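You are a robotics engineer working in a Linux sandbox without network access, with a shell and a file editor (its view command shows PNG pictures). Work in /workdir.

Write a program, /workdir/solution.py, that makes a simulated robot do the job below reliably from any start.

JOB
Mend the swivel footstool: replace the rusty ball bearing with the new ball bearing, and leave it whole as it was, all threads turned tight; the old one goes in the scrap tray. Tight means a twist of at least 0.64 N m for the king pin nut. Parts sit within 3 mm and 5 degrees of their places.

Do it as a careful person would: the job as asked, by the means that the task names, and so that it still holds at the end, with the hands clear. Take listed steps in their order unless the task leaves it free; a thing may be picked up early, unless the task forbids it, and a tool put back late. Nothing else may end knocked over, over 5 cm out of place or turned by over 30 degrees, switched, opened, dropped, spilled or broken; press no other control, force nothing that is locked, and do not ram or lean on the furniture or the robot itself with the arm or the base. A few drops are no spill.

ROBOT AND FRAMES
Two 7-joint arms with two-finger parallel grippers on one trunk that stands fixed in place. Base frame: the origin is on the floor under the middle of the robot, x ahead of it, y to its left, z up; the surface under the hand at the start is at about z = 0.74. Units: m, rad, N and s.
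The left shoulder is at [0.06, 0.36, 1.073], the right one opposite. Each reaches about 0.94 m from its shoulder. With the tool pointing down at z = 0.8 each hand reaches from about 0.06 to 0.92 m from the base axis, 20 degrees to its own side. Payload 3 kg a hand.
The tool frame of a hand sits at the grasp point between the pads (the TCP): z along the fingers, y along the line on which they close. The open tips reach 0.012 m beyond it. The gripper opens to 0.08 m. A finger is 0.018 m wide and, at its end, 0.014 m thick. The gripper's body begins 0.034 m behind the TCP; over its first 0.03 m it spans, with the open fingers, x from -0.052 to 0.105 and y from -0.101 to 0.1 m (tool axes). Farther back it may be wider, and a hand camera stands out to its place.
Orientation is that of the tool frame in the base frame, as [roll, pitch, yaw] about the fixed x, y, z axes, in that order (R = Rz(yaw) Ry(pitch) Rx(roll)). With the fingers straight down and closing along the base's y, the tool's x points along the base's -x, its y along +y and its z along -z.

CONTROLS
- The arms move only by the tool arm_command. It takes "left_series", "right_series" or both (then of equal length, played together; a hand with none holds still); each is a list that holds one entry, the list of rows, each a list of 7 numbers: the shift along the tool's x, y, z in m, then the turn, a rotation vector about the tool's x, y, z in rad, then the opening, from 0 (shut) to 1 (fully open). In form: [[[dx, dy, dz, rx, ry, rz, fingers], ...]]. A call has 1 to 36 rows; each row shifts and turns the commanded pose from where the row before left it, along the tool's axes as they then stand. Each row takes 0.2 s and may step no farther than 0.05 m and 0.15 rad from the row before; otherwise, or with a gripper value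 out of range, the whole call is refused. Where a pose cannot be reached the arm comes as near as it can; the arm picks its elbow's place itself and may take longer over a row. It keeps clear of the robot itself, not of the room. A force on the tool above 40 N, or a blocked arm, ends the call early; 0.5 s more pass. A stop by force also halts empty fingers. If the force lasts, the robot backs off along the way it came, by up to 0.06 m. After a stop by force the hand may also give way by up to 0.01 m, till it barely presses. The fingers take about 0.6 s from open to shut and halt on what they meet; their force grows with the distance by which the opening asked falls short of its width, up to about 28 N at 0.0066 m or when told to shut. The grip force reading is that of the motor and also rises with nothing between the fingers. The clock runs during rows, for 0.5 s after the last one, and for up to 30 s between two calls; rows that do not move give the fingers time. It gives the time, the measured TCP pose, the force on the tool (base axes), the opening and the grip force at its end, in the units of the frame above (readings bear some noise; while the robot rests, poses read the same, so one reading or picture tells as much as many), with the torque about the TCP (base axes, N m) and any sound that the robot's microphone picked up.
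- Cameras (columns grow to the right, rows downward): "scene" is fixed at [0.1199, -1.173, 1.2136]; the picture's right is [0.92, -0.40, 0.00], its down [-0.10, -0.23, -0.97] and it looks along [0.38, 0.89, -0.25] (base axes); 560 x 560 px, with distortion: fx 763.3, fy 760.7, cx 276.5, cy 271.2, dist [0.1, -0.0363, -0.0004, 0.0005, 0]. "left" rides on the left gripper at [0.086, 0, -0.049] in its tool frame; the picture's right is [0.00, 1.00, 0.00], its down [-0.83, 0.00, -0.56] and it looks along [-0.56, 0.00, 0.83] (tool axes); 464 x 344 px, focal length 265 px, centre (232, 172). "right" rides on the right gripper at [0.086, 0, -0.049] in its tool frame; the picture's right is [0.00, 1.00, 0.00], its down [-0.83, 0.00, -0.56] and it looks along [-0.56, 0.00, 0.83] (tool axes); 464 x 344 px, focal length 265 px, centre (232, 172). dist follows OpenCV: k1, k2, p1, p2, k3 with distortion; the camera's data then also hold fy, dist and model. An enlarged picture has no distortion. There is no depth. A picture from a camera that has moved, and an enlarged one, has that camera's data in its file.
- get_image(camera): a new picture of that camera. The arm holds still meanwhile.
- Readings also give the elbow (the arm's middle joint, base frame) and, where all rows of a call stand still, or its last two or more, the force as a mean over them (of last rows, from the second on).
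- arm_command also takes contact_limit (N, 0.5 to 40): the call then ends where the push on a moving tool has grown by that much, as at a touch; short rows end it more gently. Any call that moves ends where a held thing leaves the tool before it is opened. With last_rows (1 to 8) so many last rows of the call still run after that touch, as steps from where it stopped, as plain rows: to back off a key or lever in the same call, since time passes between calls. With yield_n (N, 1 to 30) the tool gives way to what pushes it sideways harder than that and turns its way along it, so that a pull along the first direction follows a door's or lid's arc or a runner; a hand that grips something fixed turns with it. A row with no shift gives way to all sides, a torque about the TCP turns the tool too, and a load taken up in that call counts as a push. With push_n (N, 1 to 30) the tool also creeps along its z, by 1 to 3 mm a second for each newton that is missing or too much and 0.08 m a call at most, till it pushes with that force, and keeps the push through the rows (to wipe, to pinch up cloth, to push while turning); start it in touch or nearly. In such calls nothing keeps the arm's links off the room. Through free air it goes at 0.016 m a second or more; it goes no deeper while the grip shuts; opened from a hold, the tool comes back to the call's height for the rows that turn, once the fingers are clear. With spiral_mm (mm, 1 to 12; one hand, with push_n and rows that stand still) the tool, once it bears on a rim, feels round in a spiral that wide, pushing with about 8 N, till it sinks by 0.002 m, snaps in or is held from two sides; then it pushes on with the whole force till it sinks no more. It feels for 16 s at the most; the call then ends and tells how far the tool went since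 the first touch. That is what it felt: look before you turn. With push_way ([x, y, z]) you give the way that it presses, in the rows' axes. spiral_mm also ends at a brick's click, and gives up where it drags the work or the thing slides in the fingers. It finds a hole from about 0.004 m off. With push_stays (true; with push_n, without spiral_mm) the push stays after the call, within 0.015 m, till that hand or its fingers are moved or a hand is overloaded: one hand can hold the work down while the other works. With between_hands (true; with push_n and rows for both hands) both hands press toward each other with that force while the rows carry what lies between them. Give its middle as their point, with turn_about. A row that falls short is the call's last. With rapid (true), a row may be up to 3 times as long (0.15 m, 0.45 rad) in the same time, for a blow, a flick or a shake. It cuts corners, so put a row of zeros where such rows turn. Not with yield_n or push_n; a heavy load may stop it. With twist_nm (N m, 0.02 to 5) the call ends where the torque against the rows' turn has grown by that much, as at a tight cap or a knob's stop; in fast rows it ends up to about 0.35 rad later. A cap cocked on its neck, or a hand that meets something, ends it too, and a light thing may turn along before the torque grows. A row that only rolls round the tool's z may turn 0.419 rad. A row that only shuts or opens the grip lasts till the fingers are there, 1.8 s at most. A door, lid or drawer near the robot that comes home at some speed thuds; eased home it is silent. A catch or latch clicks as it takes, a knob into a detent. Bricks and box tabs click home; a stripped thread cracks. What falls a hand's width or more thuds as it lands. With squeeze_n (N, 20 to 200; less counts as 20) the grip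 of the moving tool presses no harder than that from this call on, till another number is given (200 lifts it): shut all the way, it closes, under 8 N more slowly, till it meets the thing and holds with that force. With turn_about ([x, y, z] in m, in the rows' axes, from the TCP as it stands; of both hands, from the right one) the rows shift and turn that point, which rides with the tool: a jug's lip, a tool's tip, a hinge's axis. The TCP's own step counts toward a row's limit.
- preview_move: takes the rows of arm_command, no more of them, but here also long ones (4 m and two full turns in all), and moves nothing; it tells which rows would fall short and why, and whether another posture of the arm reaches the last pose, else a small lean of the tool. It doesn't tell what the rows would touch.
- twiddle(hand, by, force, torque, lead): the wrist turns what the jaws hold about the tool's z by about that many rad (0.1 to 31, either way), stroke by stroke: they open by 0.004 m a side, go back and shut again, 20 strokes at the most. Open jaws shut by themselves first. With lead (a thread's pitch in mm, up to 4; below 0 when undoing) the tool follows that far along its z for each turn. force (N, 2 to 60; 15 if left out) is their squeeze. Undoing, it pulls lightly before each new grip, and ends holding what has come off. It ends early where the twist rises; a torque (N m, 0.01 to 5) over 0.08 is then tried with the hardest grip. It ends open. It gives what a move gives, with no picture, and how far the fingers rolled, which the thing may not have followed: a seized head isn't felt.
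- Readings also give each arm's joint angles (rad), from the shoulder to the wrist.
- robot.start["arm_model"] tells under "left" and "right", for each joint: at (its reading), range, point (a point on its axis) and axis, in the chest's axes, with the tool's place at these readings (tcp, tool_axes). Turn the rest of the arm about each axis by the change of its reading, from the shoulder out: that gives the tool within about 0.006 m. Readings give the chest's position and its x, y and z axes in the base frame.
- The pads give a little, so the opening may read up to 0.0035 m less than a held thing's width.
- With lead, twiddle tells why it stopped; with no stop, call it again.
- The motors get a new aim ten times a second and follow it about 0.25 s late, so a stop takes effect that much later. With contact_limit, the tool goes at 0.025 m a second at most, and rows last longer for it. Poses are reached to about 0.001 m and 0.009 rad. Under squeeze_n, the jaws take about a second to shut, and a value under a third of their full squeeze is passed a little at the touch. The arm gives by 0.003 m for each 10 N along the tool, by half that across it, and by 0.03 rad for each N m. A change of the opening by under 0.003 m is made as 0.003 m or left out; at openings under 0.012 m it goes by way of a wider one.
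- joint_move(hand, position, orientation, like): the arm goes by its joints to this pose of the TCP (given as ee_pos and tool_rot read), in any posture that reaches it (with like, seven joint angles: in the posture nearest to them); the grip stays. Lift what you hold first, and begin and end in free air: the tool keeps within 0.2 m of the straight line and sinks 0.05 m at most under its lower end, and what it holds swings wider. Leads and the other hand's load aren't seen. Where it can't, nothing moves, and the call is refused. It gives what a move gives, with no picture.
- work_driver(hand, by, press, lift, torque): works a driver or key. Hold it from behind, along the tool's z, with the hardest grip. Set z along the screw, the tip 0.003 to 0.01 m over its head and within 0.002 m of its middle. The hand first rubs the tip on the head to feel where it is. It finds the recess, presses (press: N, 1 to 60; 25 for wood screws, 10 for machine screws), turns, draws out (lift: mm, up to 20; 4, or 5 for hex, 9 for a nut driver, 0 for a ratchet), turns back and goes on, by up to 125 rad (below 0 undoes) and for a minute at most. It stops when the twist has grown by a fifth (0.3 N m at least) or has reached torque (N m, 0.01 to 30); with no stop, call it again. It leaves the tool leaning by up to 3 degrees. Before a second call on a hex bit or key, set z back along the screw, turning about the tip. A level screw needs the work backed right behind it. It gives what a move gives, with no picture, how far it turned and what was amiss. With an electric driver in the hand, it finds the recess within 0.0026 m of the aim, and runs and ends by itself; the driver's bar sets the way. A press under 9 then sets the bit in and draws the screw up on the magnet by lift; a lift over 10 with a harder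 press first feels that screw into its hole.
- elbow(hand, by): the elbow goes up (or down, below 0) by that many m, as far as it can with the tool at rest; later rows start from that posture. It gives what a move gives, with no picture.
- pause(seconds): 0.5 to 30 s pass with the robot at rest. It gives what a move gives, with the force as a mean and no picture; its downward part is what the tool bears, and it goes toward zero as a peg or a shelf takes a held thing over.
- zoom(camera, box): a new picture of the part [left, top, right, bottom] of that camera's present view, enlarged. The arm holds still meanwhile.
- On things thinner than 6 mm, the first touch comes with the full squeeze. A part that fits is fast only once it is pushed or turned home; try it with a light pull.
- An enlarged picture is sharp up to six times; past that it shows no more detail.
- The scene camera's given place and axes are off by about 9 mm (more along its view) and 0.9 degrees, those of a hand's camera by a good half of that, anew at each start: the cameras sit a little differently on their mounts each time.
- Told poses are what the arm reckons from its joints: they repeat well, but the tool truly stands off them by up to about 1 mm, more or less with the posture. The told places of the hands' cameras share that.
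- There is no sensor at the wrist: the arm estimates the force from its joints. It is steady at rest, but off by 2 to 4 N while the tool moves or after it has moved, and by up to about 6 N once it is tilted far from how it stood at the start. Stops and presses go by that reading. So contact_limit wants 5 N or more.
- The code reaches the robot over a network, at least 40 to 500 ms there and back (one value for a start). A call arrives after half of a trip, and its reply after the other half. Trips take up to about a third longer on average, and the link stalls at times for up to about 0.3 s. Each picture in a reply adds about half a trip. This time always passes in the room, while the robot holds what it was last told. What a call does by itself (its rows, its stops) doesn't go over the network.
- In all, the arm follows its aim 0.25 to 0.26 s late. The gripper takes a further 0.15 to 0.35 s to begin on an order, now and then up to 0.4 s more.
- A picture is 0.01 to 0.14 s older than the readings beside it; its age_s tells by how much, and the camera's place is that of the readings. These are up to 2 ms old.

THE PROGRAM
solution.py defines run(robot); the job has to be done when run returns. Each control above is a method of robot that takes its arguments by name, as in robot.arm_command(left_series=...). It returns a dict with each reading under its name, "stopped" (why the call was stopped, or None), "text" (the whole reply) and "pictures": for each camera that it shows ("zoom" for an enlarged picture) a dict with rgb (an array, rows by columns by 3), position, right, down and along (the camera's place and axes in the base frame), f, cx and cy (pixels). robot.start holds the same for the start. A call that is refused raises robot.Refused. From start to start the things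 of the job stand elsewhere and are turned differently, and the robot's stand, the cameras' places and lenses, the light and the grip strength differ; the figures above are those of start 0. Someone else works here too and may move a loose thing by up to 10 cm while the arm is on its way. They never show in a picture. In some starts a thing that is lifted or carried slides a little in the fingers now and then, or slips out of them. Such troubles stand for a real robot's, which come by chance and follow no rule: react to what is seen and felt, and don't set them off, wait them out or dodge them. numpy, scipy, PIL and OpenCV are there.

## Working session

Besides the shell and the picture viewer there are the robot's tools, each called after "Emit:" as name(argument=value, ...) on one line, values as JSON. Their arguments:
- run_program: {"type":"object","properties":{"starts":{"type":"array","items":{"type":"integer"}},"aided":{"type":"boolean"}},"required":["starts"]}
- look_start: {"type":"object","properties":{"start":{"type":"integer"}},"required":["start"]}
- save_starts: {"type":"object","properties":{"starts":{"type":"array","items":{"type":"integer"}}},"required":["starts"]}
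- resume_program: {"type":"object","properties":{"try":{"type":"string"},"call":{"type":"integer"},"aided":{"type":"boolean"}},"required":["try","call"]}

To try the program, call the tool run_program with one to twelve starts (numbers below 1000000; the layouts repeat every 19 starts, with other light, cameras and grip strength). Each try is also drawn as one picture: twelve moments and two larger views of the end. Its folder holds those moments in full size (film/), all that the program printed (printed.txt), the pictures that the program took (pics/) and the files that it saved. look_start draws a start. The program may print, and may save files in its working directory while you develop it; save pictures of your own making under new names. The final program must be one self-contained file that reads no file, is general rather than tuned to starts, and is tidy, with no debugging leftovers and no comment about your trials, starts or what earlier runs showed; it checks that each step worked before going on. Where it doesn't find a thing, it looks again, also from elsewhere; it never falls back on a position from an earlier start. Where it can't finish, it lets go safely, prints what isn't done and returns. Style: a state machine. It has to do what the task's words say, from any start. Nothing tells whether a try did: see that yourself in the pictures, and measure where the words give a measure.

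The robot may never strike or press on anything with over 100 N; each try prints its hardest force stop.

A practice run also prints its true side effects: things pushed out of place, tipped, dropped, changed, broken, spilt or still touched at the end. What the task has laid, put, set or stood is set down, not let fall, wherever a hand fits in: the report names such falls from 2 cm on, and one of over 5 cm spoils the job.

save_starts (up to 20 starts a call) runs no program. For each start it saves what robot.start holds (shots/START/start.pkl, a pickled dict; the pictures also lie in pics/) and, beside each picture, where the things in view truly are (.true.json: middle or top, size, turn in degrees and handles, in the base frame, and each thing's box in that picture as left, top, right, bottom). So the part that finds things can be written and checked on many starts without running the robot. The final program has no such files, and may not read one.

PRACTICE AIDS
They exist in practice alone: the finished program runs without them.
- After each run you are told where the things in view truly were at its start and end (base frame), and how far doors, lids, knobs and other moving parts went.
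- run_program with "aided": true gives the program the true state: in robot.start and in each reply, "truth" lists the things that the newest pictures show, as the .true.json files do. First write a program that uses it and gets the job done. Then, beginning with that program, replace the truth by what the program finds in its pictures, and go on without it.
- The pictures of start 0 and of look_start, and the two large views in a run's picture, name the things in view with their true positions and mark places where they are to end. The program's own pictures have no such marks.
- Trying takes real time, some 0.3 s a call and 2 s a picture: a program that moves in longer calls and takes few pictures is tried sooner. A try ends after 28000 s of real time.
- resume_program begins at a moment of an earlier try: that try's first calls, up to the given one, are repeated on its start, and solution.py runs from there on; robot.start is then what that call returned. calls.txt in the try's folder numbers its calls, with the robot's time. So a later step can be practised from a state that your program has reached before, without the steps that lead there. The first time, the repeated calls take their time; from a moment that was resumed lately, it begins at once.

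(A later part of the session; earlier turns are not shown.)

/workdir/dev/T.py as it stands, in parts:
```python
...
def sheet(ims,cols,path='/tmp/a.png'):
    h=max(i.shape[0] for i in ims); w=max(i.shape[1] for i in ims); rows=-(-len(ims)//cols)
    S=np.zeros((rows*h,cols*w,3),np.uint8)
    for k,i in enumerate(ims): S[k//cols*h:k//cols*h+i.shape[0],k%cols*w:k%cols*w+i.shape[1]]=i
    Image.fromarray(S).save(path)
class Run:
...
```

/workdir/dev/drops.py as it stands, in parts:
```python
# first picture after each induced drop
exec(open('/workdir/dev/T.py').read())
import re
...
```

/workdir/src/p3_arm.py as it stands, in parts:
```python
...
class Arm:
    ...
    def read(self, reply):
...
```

```bash
cd /workdir; cat dev/dbg.py dev/T.py dev/S.py dev/x_drop.py dev/ed.py resume.sh build.sh pic.py
```

```text
np.set_printoptions(precision=2, suppress=True, linewidth=200)
import pickle as _pk, time as _tm
class _D:
    def __init__(s): s.reply={}; s.n=0; s.truth=[]; s.f=open('log.txt','w'); s.meta=[]; s.t0=_tm.time()
    def picture(s,reply,arm):
        s.n+=1; s.truth=reply.get('truth',[])
        p=[v for v in reply['pictures'].values()][0]
        s.meta.append(dict(n=s.n,side=arm.side,width=arm.width,mount=arm.camera.mount.copy(),on_hand=arm.camera.on_hand,hand=arm.pose,tints=list(arm.camera.table_tints),position=np.array(p['position']),f=p['f'],truth=s.truth))
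        _pk.dump(s.meta,open('meta.pkl','wb'))
    def true(s,name):
        return ' '.join('TRUE(%s %s° tilt %s)'%(' '.join('%.0f'%(1000*c) for c in t['centre']),t['yaw'],t['tilt']) for t in s.truth if t['name']==_NAMES.get(name) and 'centre' in t)
_NAMES={'seat':'round wooden seat','nut':'king pin nut','cross':'seat cross','ring':'bearing ring','rusty bearing':'rusty ball bearing','new bearing':'new ball bearing','spanner':'spanner','tray':'scrap tray','base':'footstool base','king pin':'footstool base'}
DBG=_D()
def log(*a): print('%6.1f p%d'%(DBG.reply.get('time',0),DBG.n),*a,file=DBG.f,flush=True)
def fmt(T): return 'None' if T is None else '(%.1f %.1f %.1f|%.1f° t%.1f)'%(*(T[:3,3]*1000),math.degrees(yaw_of(T)),math.degrees(tilt_of(T)))
import faulthandler as _fh, traceback as _tb, resource as _rs
_fh.enable(DBG.f)
RESUME=None; STOP_AT=None; CALL0=0
_STATIC={'name','shape','height','cell','period','footprint','grips','width','standoff','seated','detail','robot','team','lookouts','things','arms','sweep','mishaps','roll_sense','tumbles','mishaps'}
class _Proxy:
    def __init__(s,r): s._r=r; s.n=CALL0; s.start=r.start; s.Refused=r.Refused
    def __getattr__(s,k):
        f=getattr(s._r,k)
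        def g(**kw):
            s.n+=1
            return f(**kw)
        return g
def _objs(job): return {**{'T'+t.name:t for t in job.things+[job.base]},**{'A'+a.side:a for a in job.arms},**{'C'+a.side:a.camera for a in job.arms},'table':job.table,'job':job}
def _state(job,state,stop=True):
    DBG.state=state
    log('STATE',state.__name__,'call',job.robot.n,'real %.0f'%(_tm.time()-DBG.t0),'rss %d'%(_rs.getrusage(0).ru_maxrss/1000))
    objs=_objs(job); it=job.interrupted; job.interrupted=it and it.__name__; ids={id(o):k for k,o in objs.items()}
    class P(_pk.Pickler):
        def persistent_id(s,o): return ids.get(id(o))
    data={k:{a:(tuple(v) if isinstance(v,Outline) else v) for a,v in o.__dict__.items() if (a not in _STATIC or (a=='width' and k[0]=='A') or (k=='Tspanner' and a in('shape','detail','grips'))) and not (k=='table' and a=='points')} for k,o in objs.items()}
    with open('state_%d.pkl'%job.robot.n,'wb') as f: P(f).dump((state.__name__,data))
    job.interrupted=it
    if stop and state.__name__==STOP_AT: raise _Done()
class _Done(Exception): pass
def _resume(job,state):
    DBG.job=job
    if not RESUME: return state
    objs=_objs(job)
    class U(_pk.Unpickler):
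        def persistent_load(s,k): return objs[k]
    name,data=U(open(RESUME,'rb')).load()
    for k,d in data.items(): objs[k].__dict__.update(d)
    job.spanner.shape,job.spanner.detail=Outline(*job.spanner.shape),Outline(*job.spanner.detail)
    job.interrupted=job.interrupted and getattr(job,job.interrupted)
    for a in job.arms: a.read(DBG.now)
    return getattr(job,name)
_run=run
def run(robot):
    robot=_Proxy(robot); DBG.now=robot.start
    if RESUME: robot.start=_pk.load(open(RESUME.rsplit('/',1)[0]+'/start.pkl','rb'))
    _pk.dump({k:v for k,v in robot.start.items()},open('start.pkl','wb'))
    try: _run(robot)
    except _Done: pass
    except BaseException:
        log(_tb.format_exc()); raise
    log('END real %.0f'%(_tm.time()-DBG.t0))
def _checkpoint(job): _state(job,DBG.state,False)
import sys,glob,json,time,pickle,os
import numpy as np
from PIL import Image
np.set_printoptions(precision=3,suppress=True,linewidth=200)
exec(''.join(open(f).read() for f in sorted(glob.glob('/workdir/src/p[0-9]*.py'))))
def loadpic(path):
    p=json.load(open(path.replace('.png','.json')))
    p={k:(np.array(v) if isinstance(v,list) else v) for k,v in p.items()}
    p['rgb']=np.array(Image.open(path).convert('RGB')); return p
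def mkcam(start,hand='left',mount=None):
    s=pickle.load(open(f'/workdir/shots/{start}/start.pkl','rb'))
    H=np.eye(4); H[:3,:3]=Rotation.from_euler('xyz',s[hand+'_tool_rot']).as_matrix()@np.diag([-1,1,-1]); H[:3,3]=s[hand+'_ee_pos']
    c=Camera(s['pictures'][hand],H)
    if mount is not None: c.mount=np.array(mount)
    return c
def fmt(T): 
    return '(%.1f %.1f %.1f | %.1f° tilt %.1f)'%(*(T[:3,3]*1000),math.degrees(yaw_of(T)),math.degrees(tilt_of(T)))
def overlay(view,o,T,sc=1.5,text=''):
    im=view.image.copy(); im[view.open_sight==0]*=[1,0.7,0.7]
    im=cv2.resize(im.astype(np.uint8),None,fx=sc,fy=sc,interpolation=cv2.INTER_CUBIC)
    for oo,TT in (zip(o,T) if isinstance(o,list) else [(o,T)]):
        for u in view.project(transform(TT,view.facing(oo,TT)[0])):
            if np.abs(u).max()<3000: cv2.circle(im,(int((u[0]*sc-.5)*16),int((u[1]*sc-.5)*16)),16,(0,255,0),-1,cv2.LINE_AA,4)
    cv2.putText(im,text,(3,14),0,0.45,(255,255,0),1,cv2.LINE_AA)
    return im
def rectify(view,T,x0,x1,y0,y1,res,grid=0.01):
    x,y=np.meshgrid(np.arange(x0,x1,res),np.arange(y1,y0,-res))
    im=view.sample(view.project(transform(T,np.dstack([x,y,0*x])))).astype(np.uint8)
    if grid:
        for gx in np.arange(math.ceil(x0/grid),x1/grid):
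            for gy in np.arange(math.ceil(y0/grid),y1/grid):
                cv2.circle(im,(int(round((gx*grid-x0)/res)),int(round((y1-gy*grid)/res))),1,(255,0,255) if gx and gy else (0,255,0),-1)
    return im
def sheet(ims,cols,path='/tmp/a.png'):
    h=max(i.shape[0] for i in ims); w=max(i.shape[1] for i in ims); rows=-(-len(ims)//cols)
    S=np.zeros((rows*h,cols*w,3),np.uint8)
    for k,i in enumerate(ims): S[k//cols*h:k//cols*h+i.shape[0],k%cols*w:k%cols*w+i.shape[1]]=i
    Image.fromarray(S).save(path)
class Run:
    def __init__(s,name):
        s.d=name if os.path.isdir(name) else glob.glob(f'/workdir/runs/{name}*')[0]
        s.meta=pickle.load(open(glob.glob(s.d+'/**/meta.pkl',recursive=True)[0],'rb'))
        fs=[f for f in sorted(glob.glob(s.d+'/pics/*.png'),key=lambda f:int(os.path.basename(f).split('_')[0])) if not os.path.basename(f).startswith('000_')]
        s.fs=fs[-len(s.meta):]
    def view(s,n,mount=None):
        m=s.meta[n-1]; p=loadpic(s.fs[n-1]); assert np.abs(p['position']-m['position']).max()<1e-3,(n,s.fs[n-1])
        c=Camera.__new__(Camera); c.on_hand=m['on_hand']; c.mount=m['mount'] if mount is None else mount; c.focal=264.6; c.centre=np.array([232.,172]); c.size=np.array([464,344]); c.expected_mount=c.mount; c.mount_spread=np.array([0.001]*3+[0.004]*3)
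        c.table_tints=m.get('tints',[])
        return View(p,c,m.get('hand',camera_pose(p)@inverse(c.on_hand)),m['width'])
    def true(s,name,n=None):
        for m in (s.meta if n is None else [s.meta[n-1]]):
            for t in m['truth']:
                if name in t['name'] and 'centre' in t: return pose(*t['centre'],radians(t['yaw']))
def pics(run,ns,cols=4,sc=0.8):
    r=Run(run); ims=[]
    for n in ns:
        im=cv2.resize(np.array(Image.open(r.fs[n-1]).convert('RGB')),None,fx=sc,fy=sc,interpolation=cv2.INTER_AREA); cv2.putText(im,str(n),(3,16),0,0.55,(255,255,0),1,cv2.LINE_AA); ims.append(im)
    sheet(ims,cols)
"""Offline job from a saved state: S.job(run, call)."""
import pickle, sys, io, glob, numpy as np, cv2, types
src=''.join(open(f).read() for f in sorted(glob.glob('/workdir/src/p[0-9]*.py')))
src='\n'.join(l for l in src.splitlines() if not l.endswith('#dbg'))
M=types.ModuleType('M'); exec(compile(src,'src','exec'),M.__dict__)
class R:
    class Refused(Exception): pass
    def __init__(s,start): s.start=start
    def pause(s,**k): return s.start
    def get_image(s,camera): return s.start
def job(run,call):
    d='/workdir/runs/'+run
    j=M.Job(R(pickle.load(open(d+'/start.pkl','rb'))))
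    objs={**{'T'+t.name:t for t in j.things+[j.base]},**{'A'+a.side:a for a in j.arms},**{'C'+a.side:a.camera for a in j.arms},'table':j.table,'job':j}
    class U(pickle.Unpickler):
        def persistent_load(s,k): return objs[k]
    name,data=U(open(d+'/state_%d.pkl'%call,'rb')).load()
    for k,v in data.items(): objs[k].__dict__.update(v)
    j.spanner.shape,j.spanner.detail=M.Outline(*j.spanner.shape),M.Outline(*j.spanner.detail)
    j.state=name
    return j
def draw(j,marks=()):
    im=np.zeros((*j.table.bare.shape,3),np.uint8); im[j.table.low]=(60,60,120); im[j.table.bare]=(120,120,120)
    im=cv2.resize(im,None,fx=3,fy=3,interpolation=cv2.INTER_NEAREST)
    def px(p): return (int((p[1]+0.7)/0.005*3),int((p[0]-0.1)/0.005*3))
    for t in j.things+[j.base]:
        if t.place is not None:
            for p in t.points(): cv2.circle(im,px(p),1,(0,255,255),-1)
    for p in marks: cv2.circle(im,px(p),2,(0,0,255),-1)
    return im[::-1,::-1].copy()

import random as _rd
MOST_VISITS=40
_play=Arm.play
_drops=Counter()
def _dplay(self,poses,**o):
    job=DBG.job
    if not hasattr(DBG,'rng'): DBG.rng=_rd.Random(SEED+int(1e4*sum(job.robot.start['left_ee_pos']))+int(1e4*job.robot.start['right_ee_pos'][1]))
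    t=self.load
    if t is not None and job.stool is not None and self.opening==0 and t.name in DROP and not (t.on_stool and t.place is not None) and self.pose[2,3]>0.80:
        p,most,near=DROP[t.name]
        k=DBG.rng.randrange(len(poses))
        if _drops[t.name]<most and sum(_drops.values())<TOTAL and distance(poses[k],job.stool)<near and DBG.rng.random()<p:
            _drops[t.name]+=1
            if k:
                s=_play(self,poses[:k],**o)
                if s: return s
            log('INDUCED DROP',t.name,fmt(self.pose),fmt(self.pose@self.held),'stool',fmt(job.stool))
            self.robot.arm_command(**{self.side+'_series':[[[0]*6+[min(1,(self.width+0.008)/0.08)]]*7]})
            _play(self,[self.aim]*4)
            return _play(self,poses[k:],**o)
    return _play(self,poses,**o)
Arm.play=_dplay
def sub(f,a,b):
    f='/workdir/src/'+{'0':'p0_head.py','1':'p1_shapes.py','2':'p2_vision.py','3':'p3_arm.py','4':'p4_table.py','5':'p5_bench.py','6':'p6_job.py'}[str(f)]
    s=open(f).read(); assert s.count(a)==1,(f,s.count(a),a); open(f,'w').write(s.replace(a,b))
#!/bin/bash
# ./resume.sh run call [stop_state] [extra]
cd /workdir
d=$(ls -d /workdir/runs/$1*); echo "RESUME='$d/state_$2.pkl'; CALL0=$2; STOP_AT='$3'" > /tmp/res.py
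[ -n "$4" ] && cat $4 >> /tmp/res.py
./build.sh /tmp/res.py
#!/bin/bash
# ./build.sh [extra]  -> development build; ./build.sh final -> clean build
cd /workdir
if [ "$1" = final ]; then cat src/p[0-9]*.py | grep -v '#dbg$' > solution.py
else cat src/p[0-9]*.py dev/dbg.py $1 > solution.py; fi
python3 -m py_compile solution.py
import sys,glob,subprocess,os
d=glob.glob('runs/'+sys.argv[1]+'*')[0]
fs=sorted([f for f in glob.glob(d+'/pics/*.png') if '/000_' not in f],key=lambda f:int(os.path.basename(f).split('_')[0]))
cols=int(sys.argv[2]); sel=[]
for a in sys.argv[3:]:
    if '-' in a: x,y=map(int,a.split('-')); sel+=list(range(x,y+1))
    else: sel.append(int(a))
print(len(fs),[(n,os.path.basename(fs[n-1])) for n in sel])
subprocess.run(['python3','mont.py','/tmp/a.png',str(cols)]+[fs[n-1] for n in sel])
```

```bash
cd /workdir; grep -a -v "^ *[0-9.]* p[0-9]* \(tint\|other way\)" runs/039_start5/log.txt | cut -c1-230 | sed -n 28,75p
```

```text
  94.6 p30 sight left seat (769.6 299.2 909.4|-82.2° t0.2) q0.99 off [-0.  -0.   0.3] TRUE(770 299 886 -82.0° tilt 0)
 107.1 p30 lowered False -1.1 tips 148.2
 109.0 p30 closed on seat 0.0299 24.8 (-0.0 0.1 9.1|0.4° t0.1) [ 1.2 -2.2  0.2]
 117.1 p30 left STOP stopped in row 6 (left hand): the held thing left the tool; the commanded pose is now the measured one (656.3 429.9 962.5|-14.0° t0.7) [ 0.2 -0.9  0.3]
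 117.1 p30 SETBACK the seat slipped out of the fingers 
 117.1 p30 STATE recover call 78 real 193 rss 114
 119.2 p31 candidate seat (688.3 390.4 794.7|173.1° t2.0) q0.39
 119.2 p32 sight left seat (687.4 389.7 795.5|170.5° t4.0) q0.38 off [-0.9 -0.7  0.9] TRUE(683 409 815 -12.0° tilt 45)
 119.2 p32 candidate seat (672.6 421.0 832.7|159.2° t44.5) q0.85
 119.2 p33 sight left seat (672.7 421.0 832.4|-20.8° t44.4) q0.95 off [ 0.1  0.  -0.3] TRUE(683 409 815 -12.0° tilt 45)
 143.7 p34 sight left cross (770.5 298.8 875.0|-48.2° t0.1) q0.79 off [ 0.9 -0.4 -0.1] TRUE(770 298 871 -48.0° tilt 0)
 143.7 p34 STATE tidy call 85 real 245 rss 126
 148.6 p35 sight left seat (672.7 421.0 832.4|-25.4° t44.4) q0.00 off [0. 0. 0.] TRUE(683 409 815 -12.0° tilt 45)
 148.6 p35 SETBACK the seat is not where it was 
 148.6 p35 STATE recover call 88 real 256 rss 126
 156.7 p36 candidate seat (685.9 387.5 794.8|158.1° t3.3) q0.39
 156.7 p37 sight left seat (685.5 388.3 792.8|161.2° t5.2) q0.37 off [-0.4  0.8 -2. ] TRUE(683 409 815 -12.0° tilt 45)
 156.7 p37 candidate seat (672.8 421.5 832.2|159.1° t44.2) q0.86
 156.7 p38 sight left seat (672.6 421.4 832.0|-20.8° t44.4) q0.96 off [-0.2 -0.1 -0.2] TRUE(683 409 815 -12.0° tilt 45)
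 179.0 p39 sight left cross (770.5 298.5 875.3|-48.2° t0.1) q0.79 off [ 0.9 -0.8  0.2] TRUE(770 298 871 -48.0° tilt 0)
 179.0 p39 STATE tidy call 97 real 319 rss 126
 183.2 p40 sight left seat (672.6 421.4 832.0|-25.4° t44.4) q0.00 off [0. 0. 0.] TRUE(683 409 815 -12.0° tilt 45)
 183.2 p40 SETBACK the seat is not where it was 
 183.2 p40 STATE recover call 100 real 325 rss 126
 192.0 p41 candidate seat (686.6 386.6 788.3|158.4° t0.5) q0.40
 192.0 p42 sight left seat (685.6 387.4 789.4|158.4° t1.3) q0.34 off [-1.   0.8  1.1] TRUE(683 409 815 -12.0° tilt 45)
 192.0 p42 candidate seat (672.6 421.6 832.2|159.2° t44.5) q0.87
 192.0 p43 sight left seat (672.6 421.5 832.0|-20.8° t44.4) q0.96 off [ 0.1 -0.1 -0.2] TRUE(683 409 815 -12.0° tilt 45)
 225.4 p44 sight left cross (769.9 298.6 875.0|-48.2° t0.0) q0.80 off [ 0.2 -0.6 -0.1] TRUE(770 298 871 -48.0° tilt 0)
 225.4 p44 STATE tidy call 109 real 394 rss 127
 230.5 p45 sight left seat (672.6 421.5 832.0|-25.4° t44.4) q0.00 off [0. 0. 0.] TRUE(683 409 815 -12.0° tilt 45)
 230.5 p45 SETBACK the seat is not where it was 
 230.5 p45 STATE recover call 112 real 398 rss 127
 238.4 p46 candidate seat (684.8 388.6 790.9|-15.9° t4.6) q0.45
 238.4 p47 sight left seat (685.7 387.8 793.7|-16.2° t6.4) q0.38 off [ 0.9 -0.8  2.8] TRUE(683 409 815 -12.0° tilt 45)
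 238.4 p47 candidate seat (673.2 421.0 832.5|159.3° t44.2) q0.87
 238.4 p48 sight left seat (672.9 421.0 832.1|-20.7° t44.4) q0.96 off [-0.2  0.  -0.4] TRUE(683 409 815 -12.0° tilt 45)
 265.7 p49 sight left cross (771.1 298.3 874.9|-48.3° t0.1) q0.78 off [ 1.5 -0.9 -0.2] TRUE(770 298 871 -48.0° tilt 0)
 265.7 p49 STATE tidy call 121 real 457 rss 127
 265.7 p49 drag seat (672.9 421.0 832.1|-20.7° t44.4) left (612.5 435.3 794.3|-22.2° t0.0) [-77.27  20.71  -0.  ]
 279.0 p49 pressed (612.0 434.9 803.5|-22.6° t0.1) [-2.2  0.3  2.5]
 285.3 p49 dragged (536.5 453.9 752.4|-22.6° t0.1) [-2.  -1.4  4.1]
 288.6 p49 STATE recover call 127 real 491 rss 127
 296.6 p50 candidate seat (695.3 418.2 797.4|-12.1° t2.0) q0.38
 296.6 p51 sight left seat (695.1 418.2 797.7|-11.7° t2.5) q0.33 off [-0.2 -0.   0.3] TRUE(682 410 815 -12.0° tilt 44)
 296.6 p51 candidate seat (671.8 422.3 831.7|158.7° t44.4) q0.85
 296.6 p52 sight left seat (672.0 422.3 831.4|-21.0° t44.2) q0.97 off [ 0.1 -0.  -0.3] TRUE(682 410 815 -12.0° tilt 44)
 324.0 p53 sight left cross (770.8 299.0 875.4|-48.2° t0.1) q0.78 off [ 1.1 -0.2  0.3] TRUE(770 298 871 -48.0° tilt 0)
```

```bash
cd /workdir; grep -a -v "^ *[0-9.]* p[0-9]* \(tint\|other way\)" runs/039_start7/log.txt | cut -c1-230 | awk '$1>180' | head -60; grep -a -n "STOP\|slipped" runs/039_start54/log.txt | cut -c1-250
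```

```text
 181.5 p44 set down spanner True 0.1 (382.1 14.7 746.4|161.2° t0.0)
 186.0 p45 sight right spanner (382.7 15.8 747.0|160.6° t0.1) q0.92 off [0.4 0.4 0.6] TRUE(469 -14 745 161.0° tilt 1)
 194.9 p46 sight left spanner (382.2 15.1 747.3|160.7° t0.2) q0.94 off [-0.5 -0.6  0.9] TRUE(469 -14 745 161.0° tilt 1)
 200.5 p46 lowered False 0.6 tips 2.1
 202.1 p46 closed on spanner 0.0174 25.2 (-82.2 -1.8 -7.6|179.8° t0.2) [ 2.6  0.2 -0.8]
 204.7 p46 STATE loosen_nut call 140 real 338 rss 116
 206.5 p47 grip spanner (-82.3 -2.5 -5.3|179.6° t1.7) q0.95 slide [ 0. -1.  0.] 1.6° w 0.0174 TRUE(469 -15 926 161.0° tilt 1)
 206.5 p47 strokes [(-49, 45), (11, 45)] failed 1
 208.7 p47 left STOP stopped in row 7 (left hand): the held thing left the tool; the commanded pose is now the measured one (543.7 147.8 936.6|28.7° t1.5) [ 1.6 -0.9 -1.8]
 208.7 p47 SETBACK the spanner slipped out of the fingers 
 208.7 p47 STATE recover call 143 real 346 rss 116
 211.5 p48 candidate spanner (618.5 174.9 740.9|-108.6° t1.5) q0.39
 211.5 p49 sight left spanner (615.9 173.3 746.0|-109.4° t1.9) q0.35 off [-2.6 -1.7  5.2] TRUE(507 164 821 -167.0° tilt 48)
 211.5 p49 candidate spanner (610.9 177.3 757.6|132.3° t0.9) q0.30
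 211.5 p49 candidate spanner (424.2 194.6 752.3|173.6° t0.2) q0.27
 211.5 p49 candidate spanner (616.7 176.5 736.1|4.4° t26.7) q0.41
 211.5 p50 sight left spanner (616.1 181.8 734.9|9.3° t24.9) q0.61 off [-0.7  5.3 -1.2] TRUE(507 164 821 -167.0° tilt 48)
 211.5 p50 candidate spanner (609.8 170.7 761.8|135.2° t9.6) q0.35
 211.5 p51 sight left spanner (606.3 177.2 767.9|132.7° t5.7) q0.40 off [-3.4  6.5  6.1] TRUE(507 164 821 -167.0° tilt 48)
 211.5 p51 candidate spanner (422.5 146.7 819.7|-169.6° t12.7) q0.31
 239.8 p52 candidate spanner (477.3 154.0 758.6|-176.2° t0.3) q0.47
 239.8 p53 sight left spanner (474.7 153.3 754.3|-174.4° t0.4) q0.55 off [-2.6 -0.7 -4.4] TRUE(507 164 821 -167.0° tilt 48)
 239.8 p53 candidate spanner (567.4 56.7 738.1|-135.6° t0.9) q0.38
 239.8 p54 sight left spanner (565.3 58.5 742.4|-135.7° t0.6) q0.40 off [-2.1  1.8  4.2] TRUE(507 164 821 -167.0° tilt 48)
 239.8 p54 candidate spanner (488.7 421.0 748.6|27.3° t0.5) q0.20
 239.8 p54 candidate spanner (504.8 114.5 859.2|-156.3° t40.9) q0.47
 239.8 p55 sight left spanner (508.1 106.0 848.9|-152.6° t41.6) q0.49 off [  3.4  -8.5 -10.4] TRUE(507 164 821 -167.0° tilt 48)
 239.8 p55 candidate spanner (617.6 170.5 769.2|4.4° t60.6) q0.44
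 239.8 p56 sight left spanner (614.6 170.4 767.3|7.8° t58.5) q0.56 off [-3.  -0.1 -1.9] TRUE(507 164 821 -167.0° tilt 48)
 239.8 p56 candidate spanner (608.3 287.3 767.1|49.0° t44.3) q0.30
 271.9 p57 candidate spanner (337.7 428.2 757.3|-162.2° t1.6) q0.42
 271.9 p58 sight left spanner (338.5 427.1 760.9|-162.0° t0.8) q0.33 off [ 0.8 -1.1  3.7] TRUE(507 164 821 -167.0° tilt 48)
 271.9 p58 candidate spanner (450.0 146.0 745.1|156.2° t1.7) q0.36
 271.9 p59 sight left spanner (447.1 146.6 742.8|156.5° t2.1) q0.42 off [-2.8  0.7 -2.3] TRUE(507 164 821 -167.0° tilt 48)
 271.9 p59 candidate spanner (553.4 159.4 744.8|-111.1° t0.9) q0.30
 271.9 p59 candidate spanner (591.6 65.4 748.0|-127.3° t33.9) q0.50
 271.9 p60 sight left spanner (592.7 66.3 747.7|-126.2° t32.3) q0.46 off [ 1.1  0.8 -0.2] TRUE(507 164 821 -167.0° tilt 48)
 271.9 p60 candidate spanner (486.3 468.3 781.8|21.8° t39.4) q0.45
 271.9 p61 sight left spanner (483.4 459.8 789.0|20.4° t42.7) q0.38 off [-2.9 -8.4  7.3] TRUE(507 164 821 -167.0° tilt 48)
 271.9 p61 candidate spanner (613.6 75.6 760.3|-27.7° t74.9) q0.44
 271.9 p62 sight left spanner (612.9 77.9 762.0|-26.6° t76.9) q0.56 off [-0.7  2.3  1.6] TRUE(507 164 821 -167.0° tilt 48)
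 304.6 p63 candidate spanner (678.6 -77.9 760.8|-36.1° t0.5) q0.22
 304.6 p63 candidate spanner (799.5 -279.3 754.8|-100.1° t31.7) q0.62
 304.6 p64 sight right spanner (807.1 -278.6 747.6|-94.0° t39.8) q0.00 off [ 7.7  0.6 -7.1] TRUE(507 164 821 -167.0° tilt 48)
 304.6 p64 candidate spanner (817.2 -60.1 745.9|80.2° t31.7) q0.57
 304.6 p65 sight right spanner (824.1 -61.1 740.9|83.1° t40.0) q0.00 off [ 6.9 -1.  -5. ] TRUE(507 164 821 -167.0° tilt 48)
 304.6 p65 candidate spanner (669.7 111.5 780.9|-28.9° t16.4) q0.44
 304.6 p66 sight right spanner (663.4 112.8 783.9|-29.6° t19.5) q0.47 off [-6.4  1.3  3. ] TRUE(507 164 821 -167.0° tilt 48)
 338.7 p67 candidate spanner (564.4 173.6 740.2|154.1° t0.2) q0.27
 338.7 p67 candidate spanner (694.2 -83.0 746.2|119.8° t0.9) q0.18
 338.7 p67 candidate spanner (681.2 -57.6 780.8|70.1° t20.4) q0.34
 338.7 p67 candidate spanner (674.8 -17.4 840.7|117.9° t6.1) q0.32
 338.7 p67 candidate spanner (516.9 190.9 788.1|162.5° t17.2) q0.31
 369.2 p68 candidate spanner (462.4 514.3 771.5|18.5° t1.0) q0.47
 369.2 p69 sight left spanner (463.8 513.4 775.7|18.5° t1.4) q0.34 off [ 1.4 -1.   4.2] TRUE(507 164 821 -167.0° tilt 48)
 369.2 p69 candidate spanner (223.7 483.4 748.9|-165.5° t1.3) q0.39
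 369.2 p70 sight left spanner (219.1 492.3 739.5|-165.1° t0.9) q0.32 off [-4.6  9.  -9.3] TRUE(507 164 821 -167.0° tilt 48)
 369.2 p70 candidate spanner (562.3 173.7 763.3|-110.5° t1.2) q0.34
 369.2 p70 candidate spanner (572.6 171.8 739.2|-107.1° t51.8) q0.56
 369.2 p71 sight left spanner (577.4 162.3 720.3|-107.3° t43.2) q0.52 off [  4.7  -9.5 -19. ] TRUE(507 164 821 -167.0° tilt 48)
68: 242.2 p47 left STOP stopped in row 7 (left hand): the held thing left the tool; the commanded pose is now the measured one (522.5 163.6 936.3|60.5° t0.6) [ 1.3  0.7 -1.1]
70: 242.2 p47 SETBACK the spanner slipped out of the fingers 
81: 268.9 p51 left STOP stopped in row 8 (left hand): the held thing left the tool; the commanded pose is now the measured one (513.9 132.0 784.5|61.1° t5.5) [ 0.4  0.9 -0.6]
82: 268.9 p51 SETBACK the spanner slipped out of the fingers 
92: 298.8 p55 left STOP stopped in row 1 (left hand): the force on the tool passed its limit at 40 N (the readings are from after the stop); the commanded pose is now the mea (514.2 131.6 759.1|57.4° t6.8) [ 1.6 -0.3 -0.3]
```

```bash
cd /workdir; cat > /tmp/v.py <<'E'
exec(open('/workdir/dev/T.py').read())
ims=[]
for run,ns in (('039_start54',(76,80,84,88)),('039_start29',(47,51,53,55)),('039_start7',(48,52,57,68))):
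    r=Run('/workdir/runs/'+run)
    for n in ns:
        im=np.array(Image.open(r.fs[n-1]).convert('RGB')); cv2.putText(im,run[4:]+' %d'%n,(3,16),0,0.55,(255,255,0),1,cv2.LINE_AA); ims.append(im)
sheet(ims,4)
E
python3 /tmp/v.py
```

```text
(no output)
```

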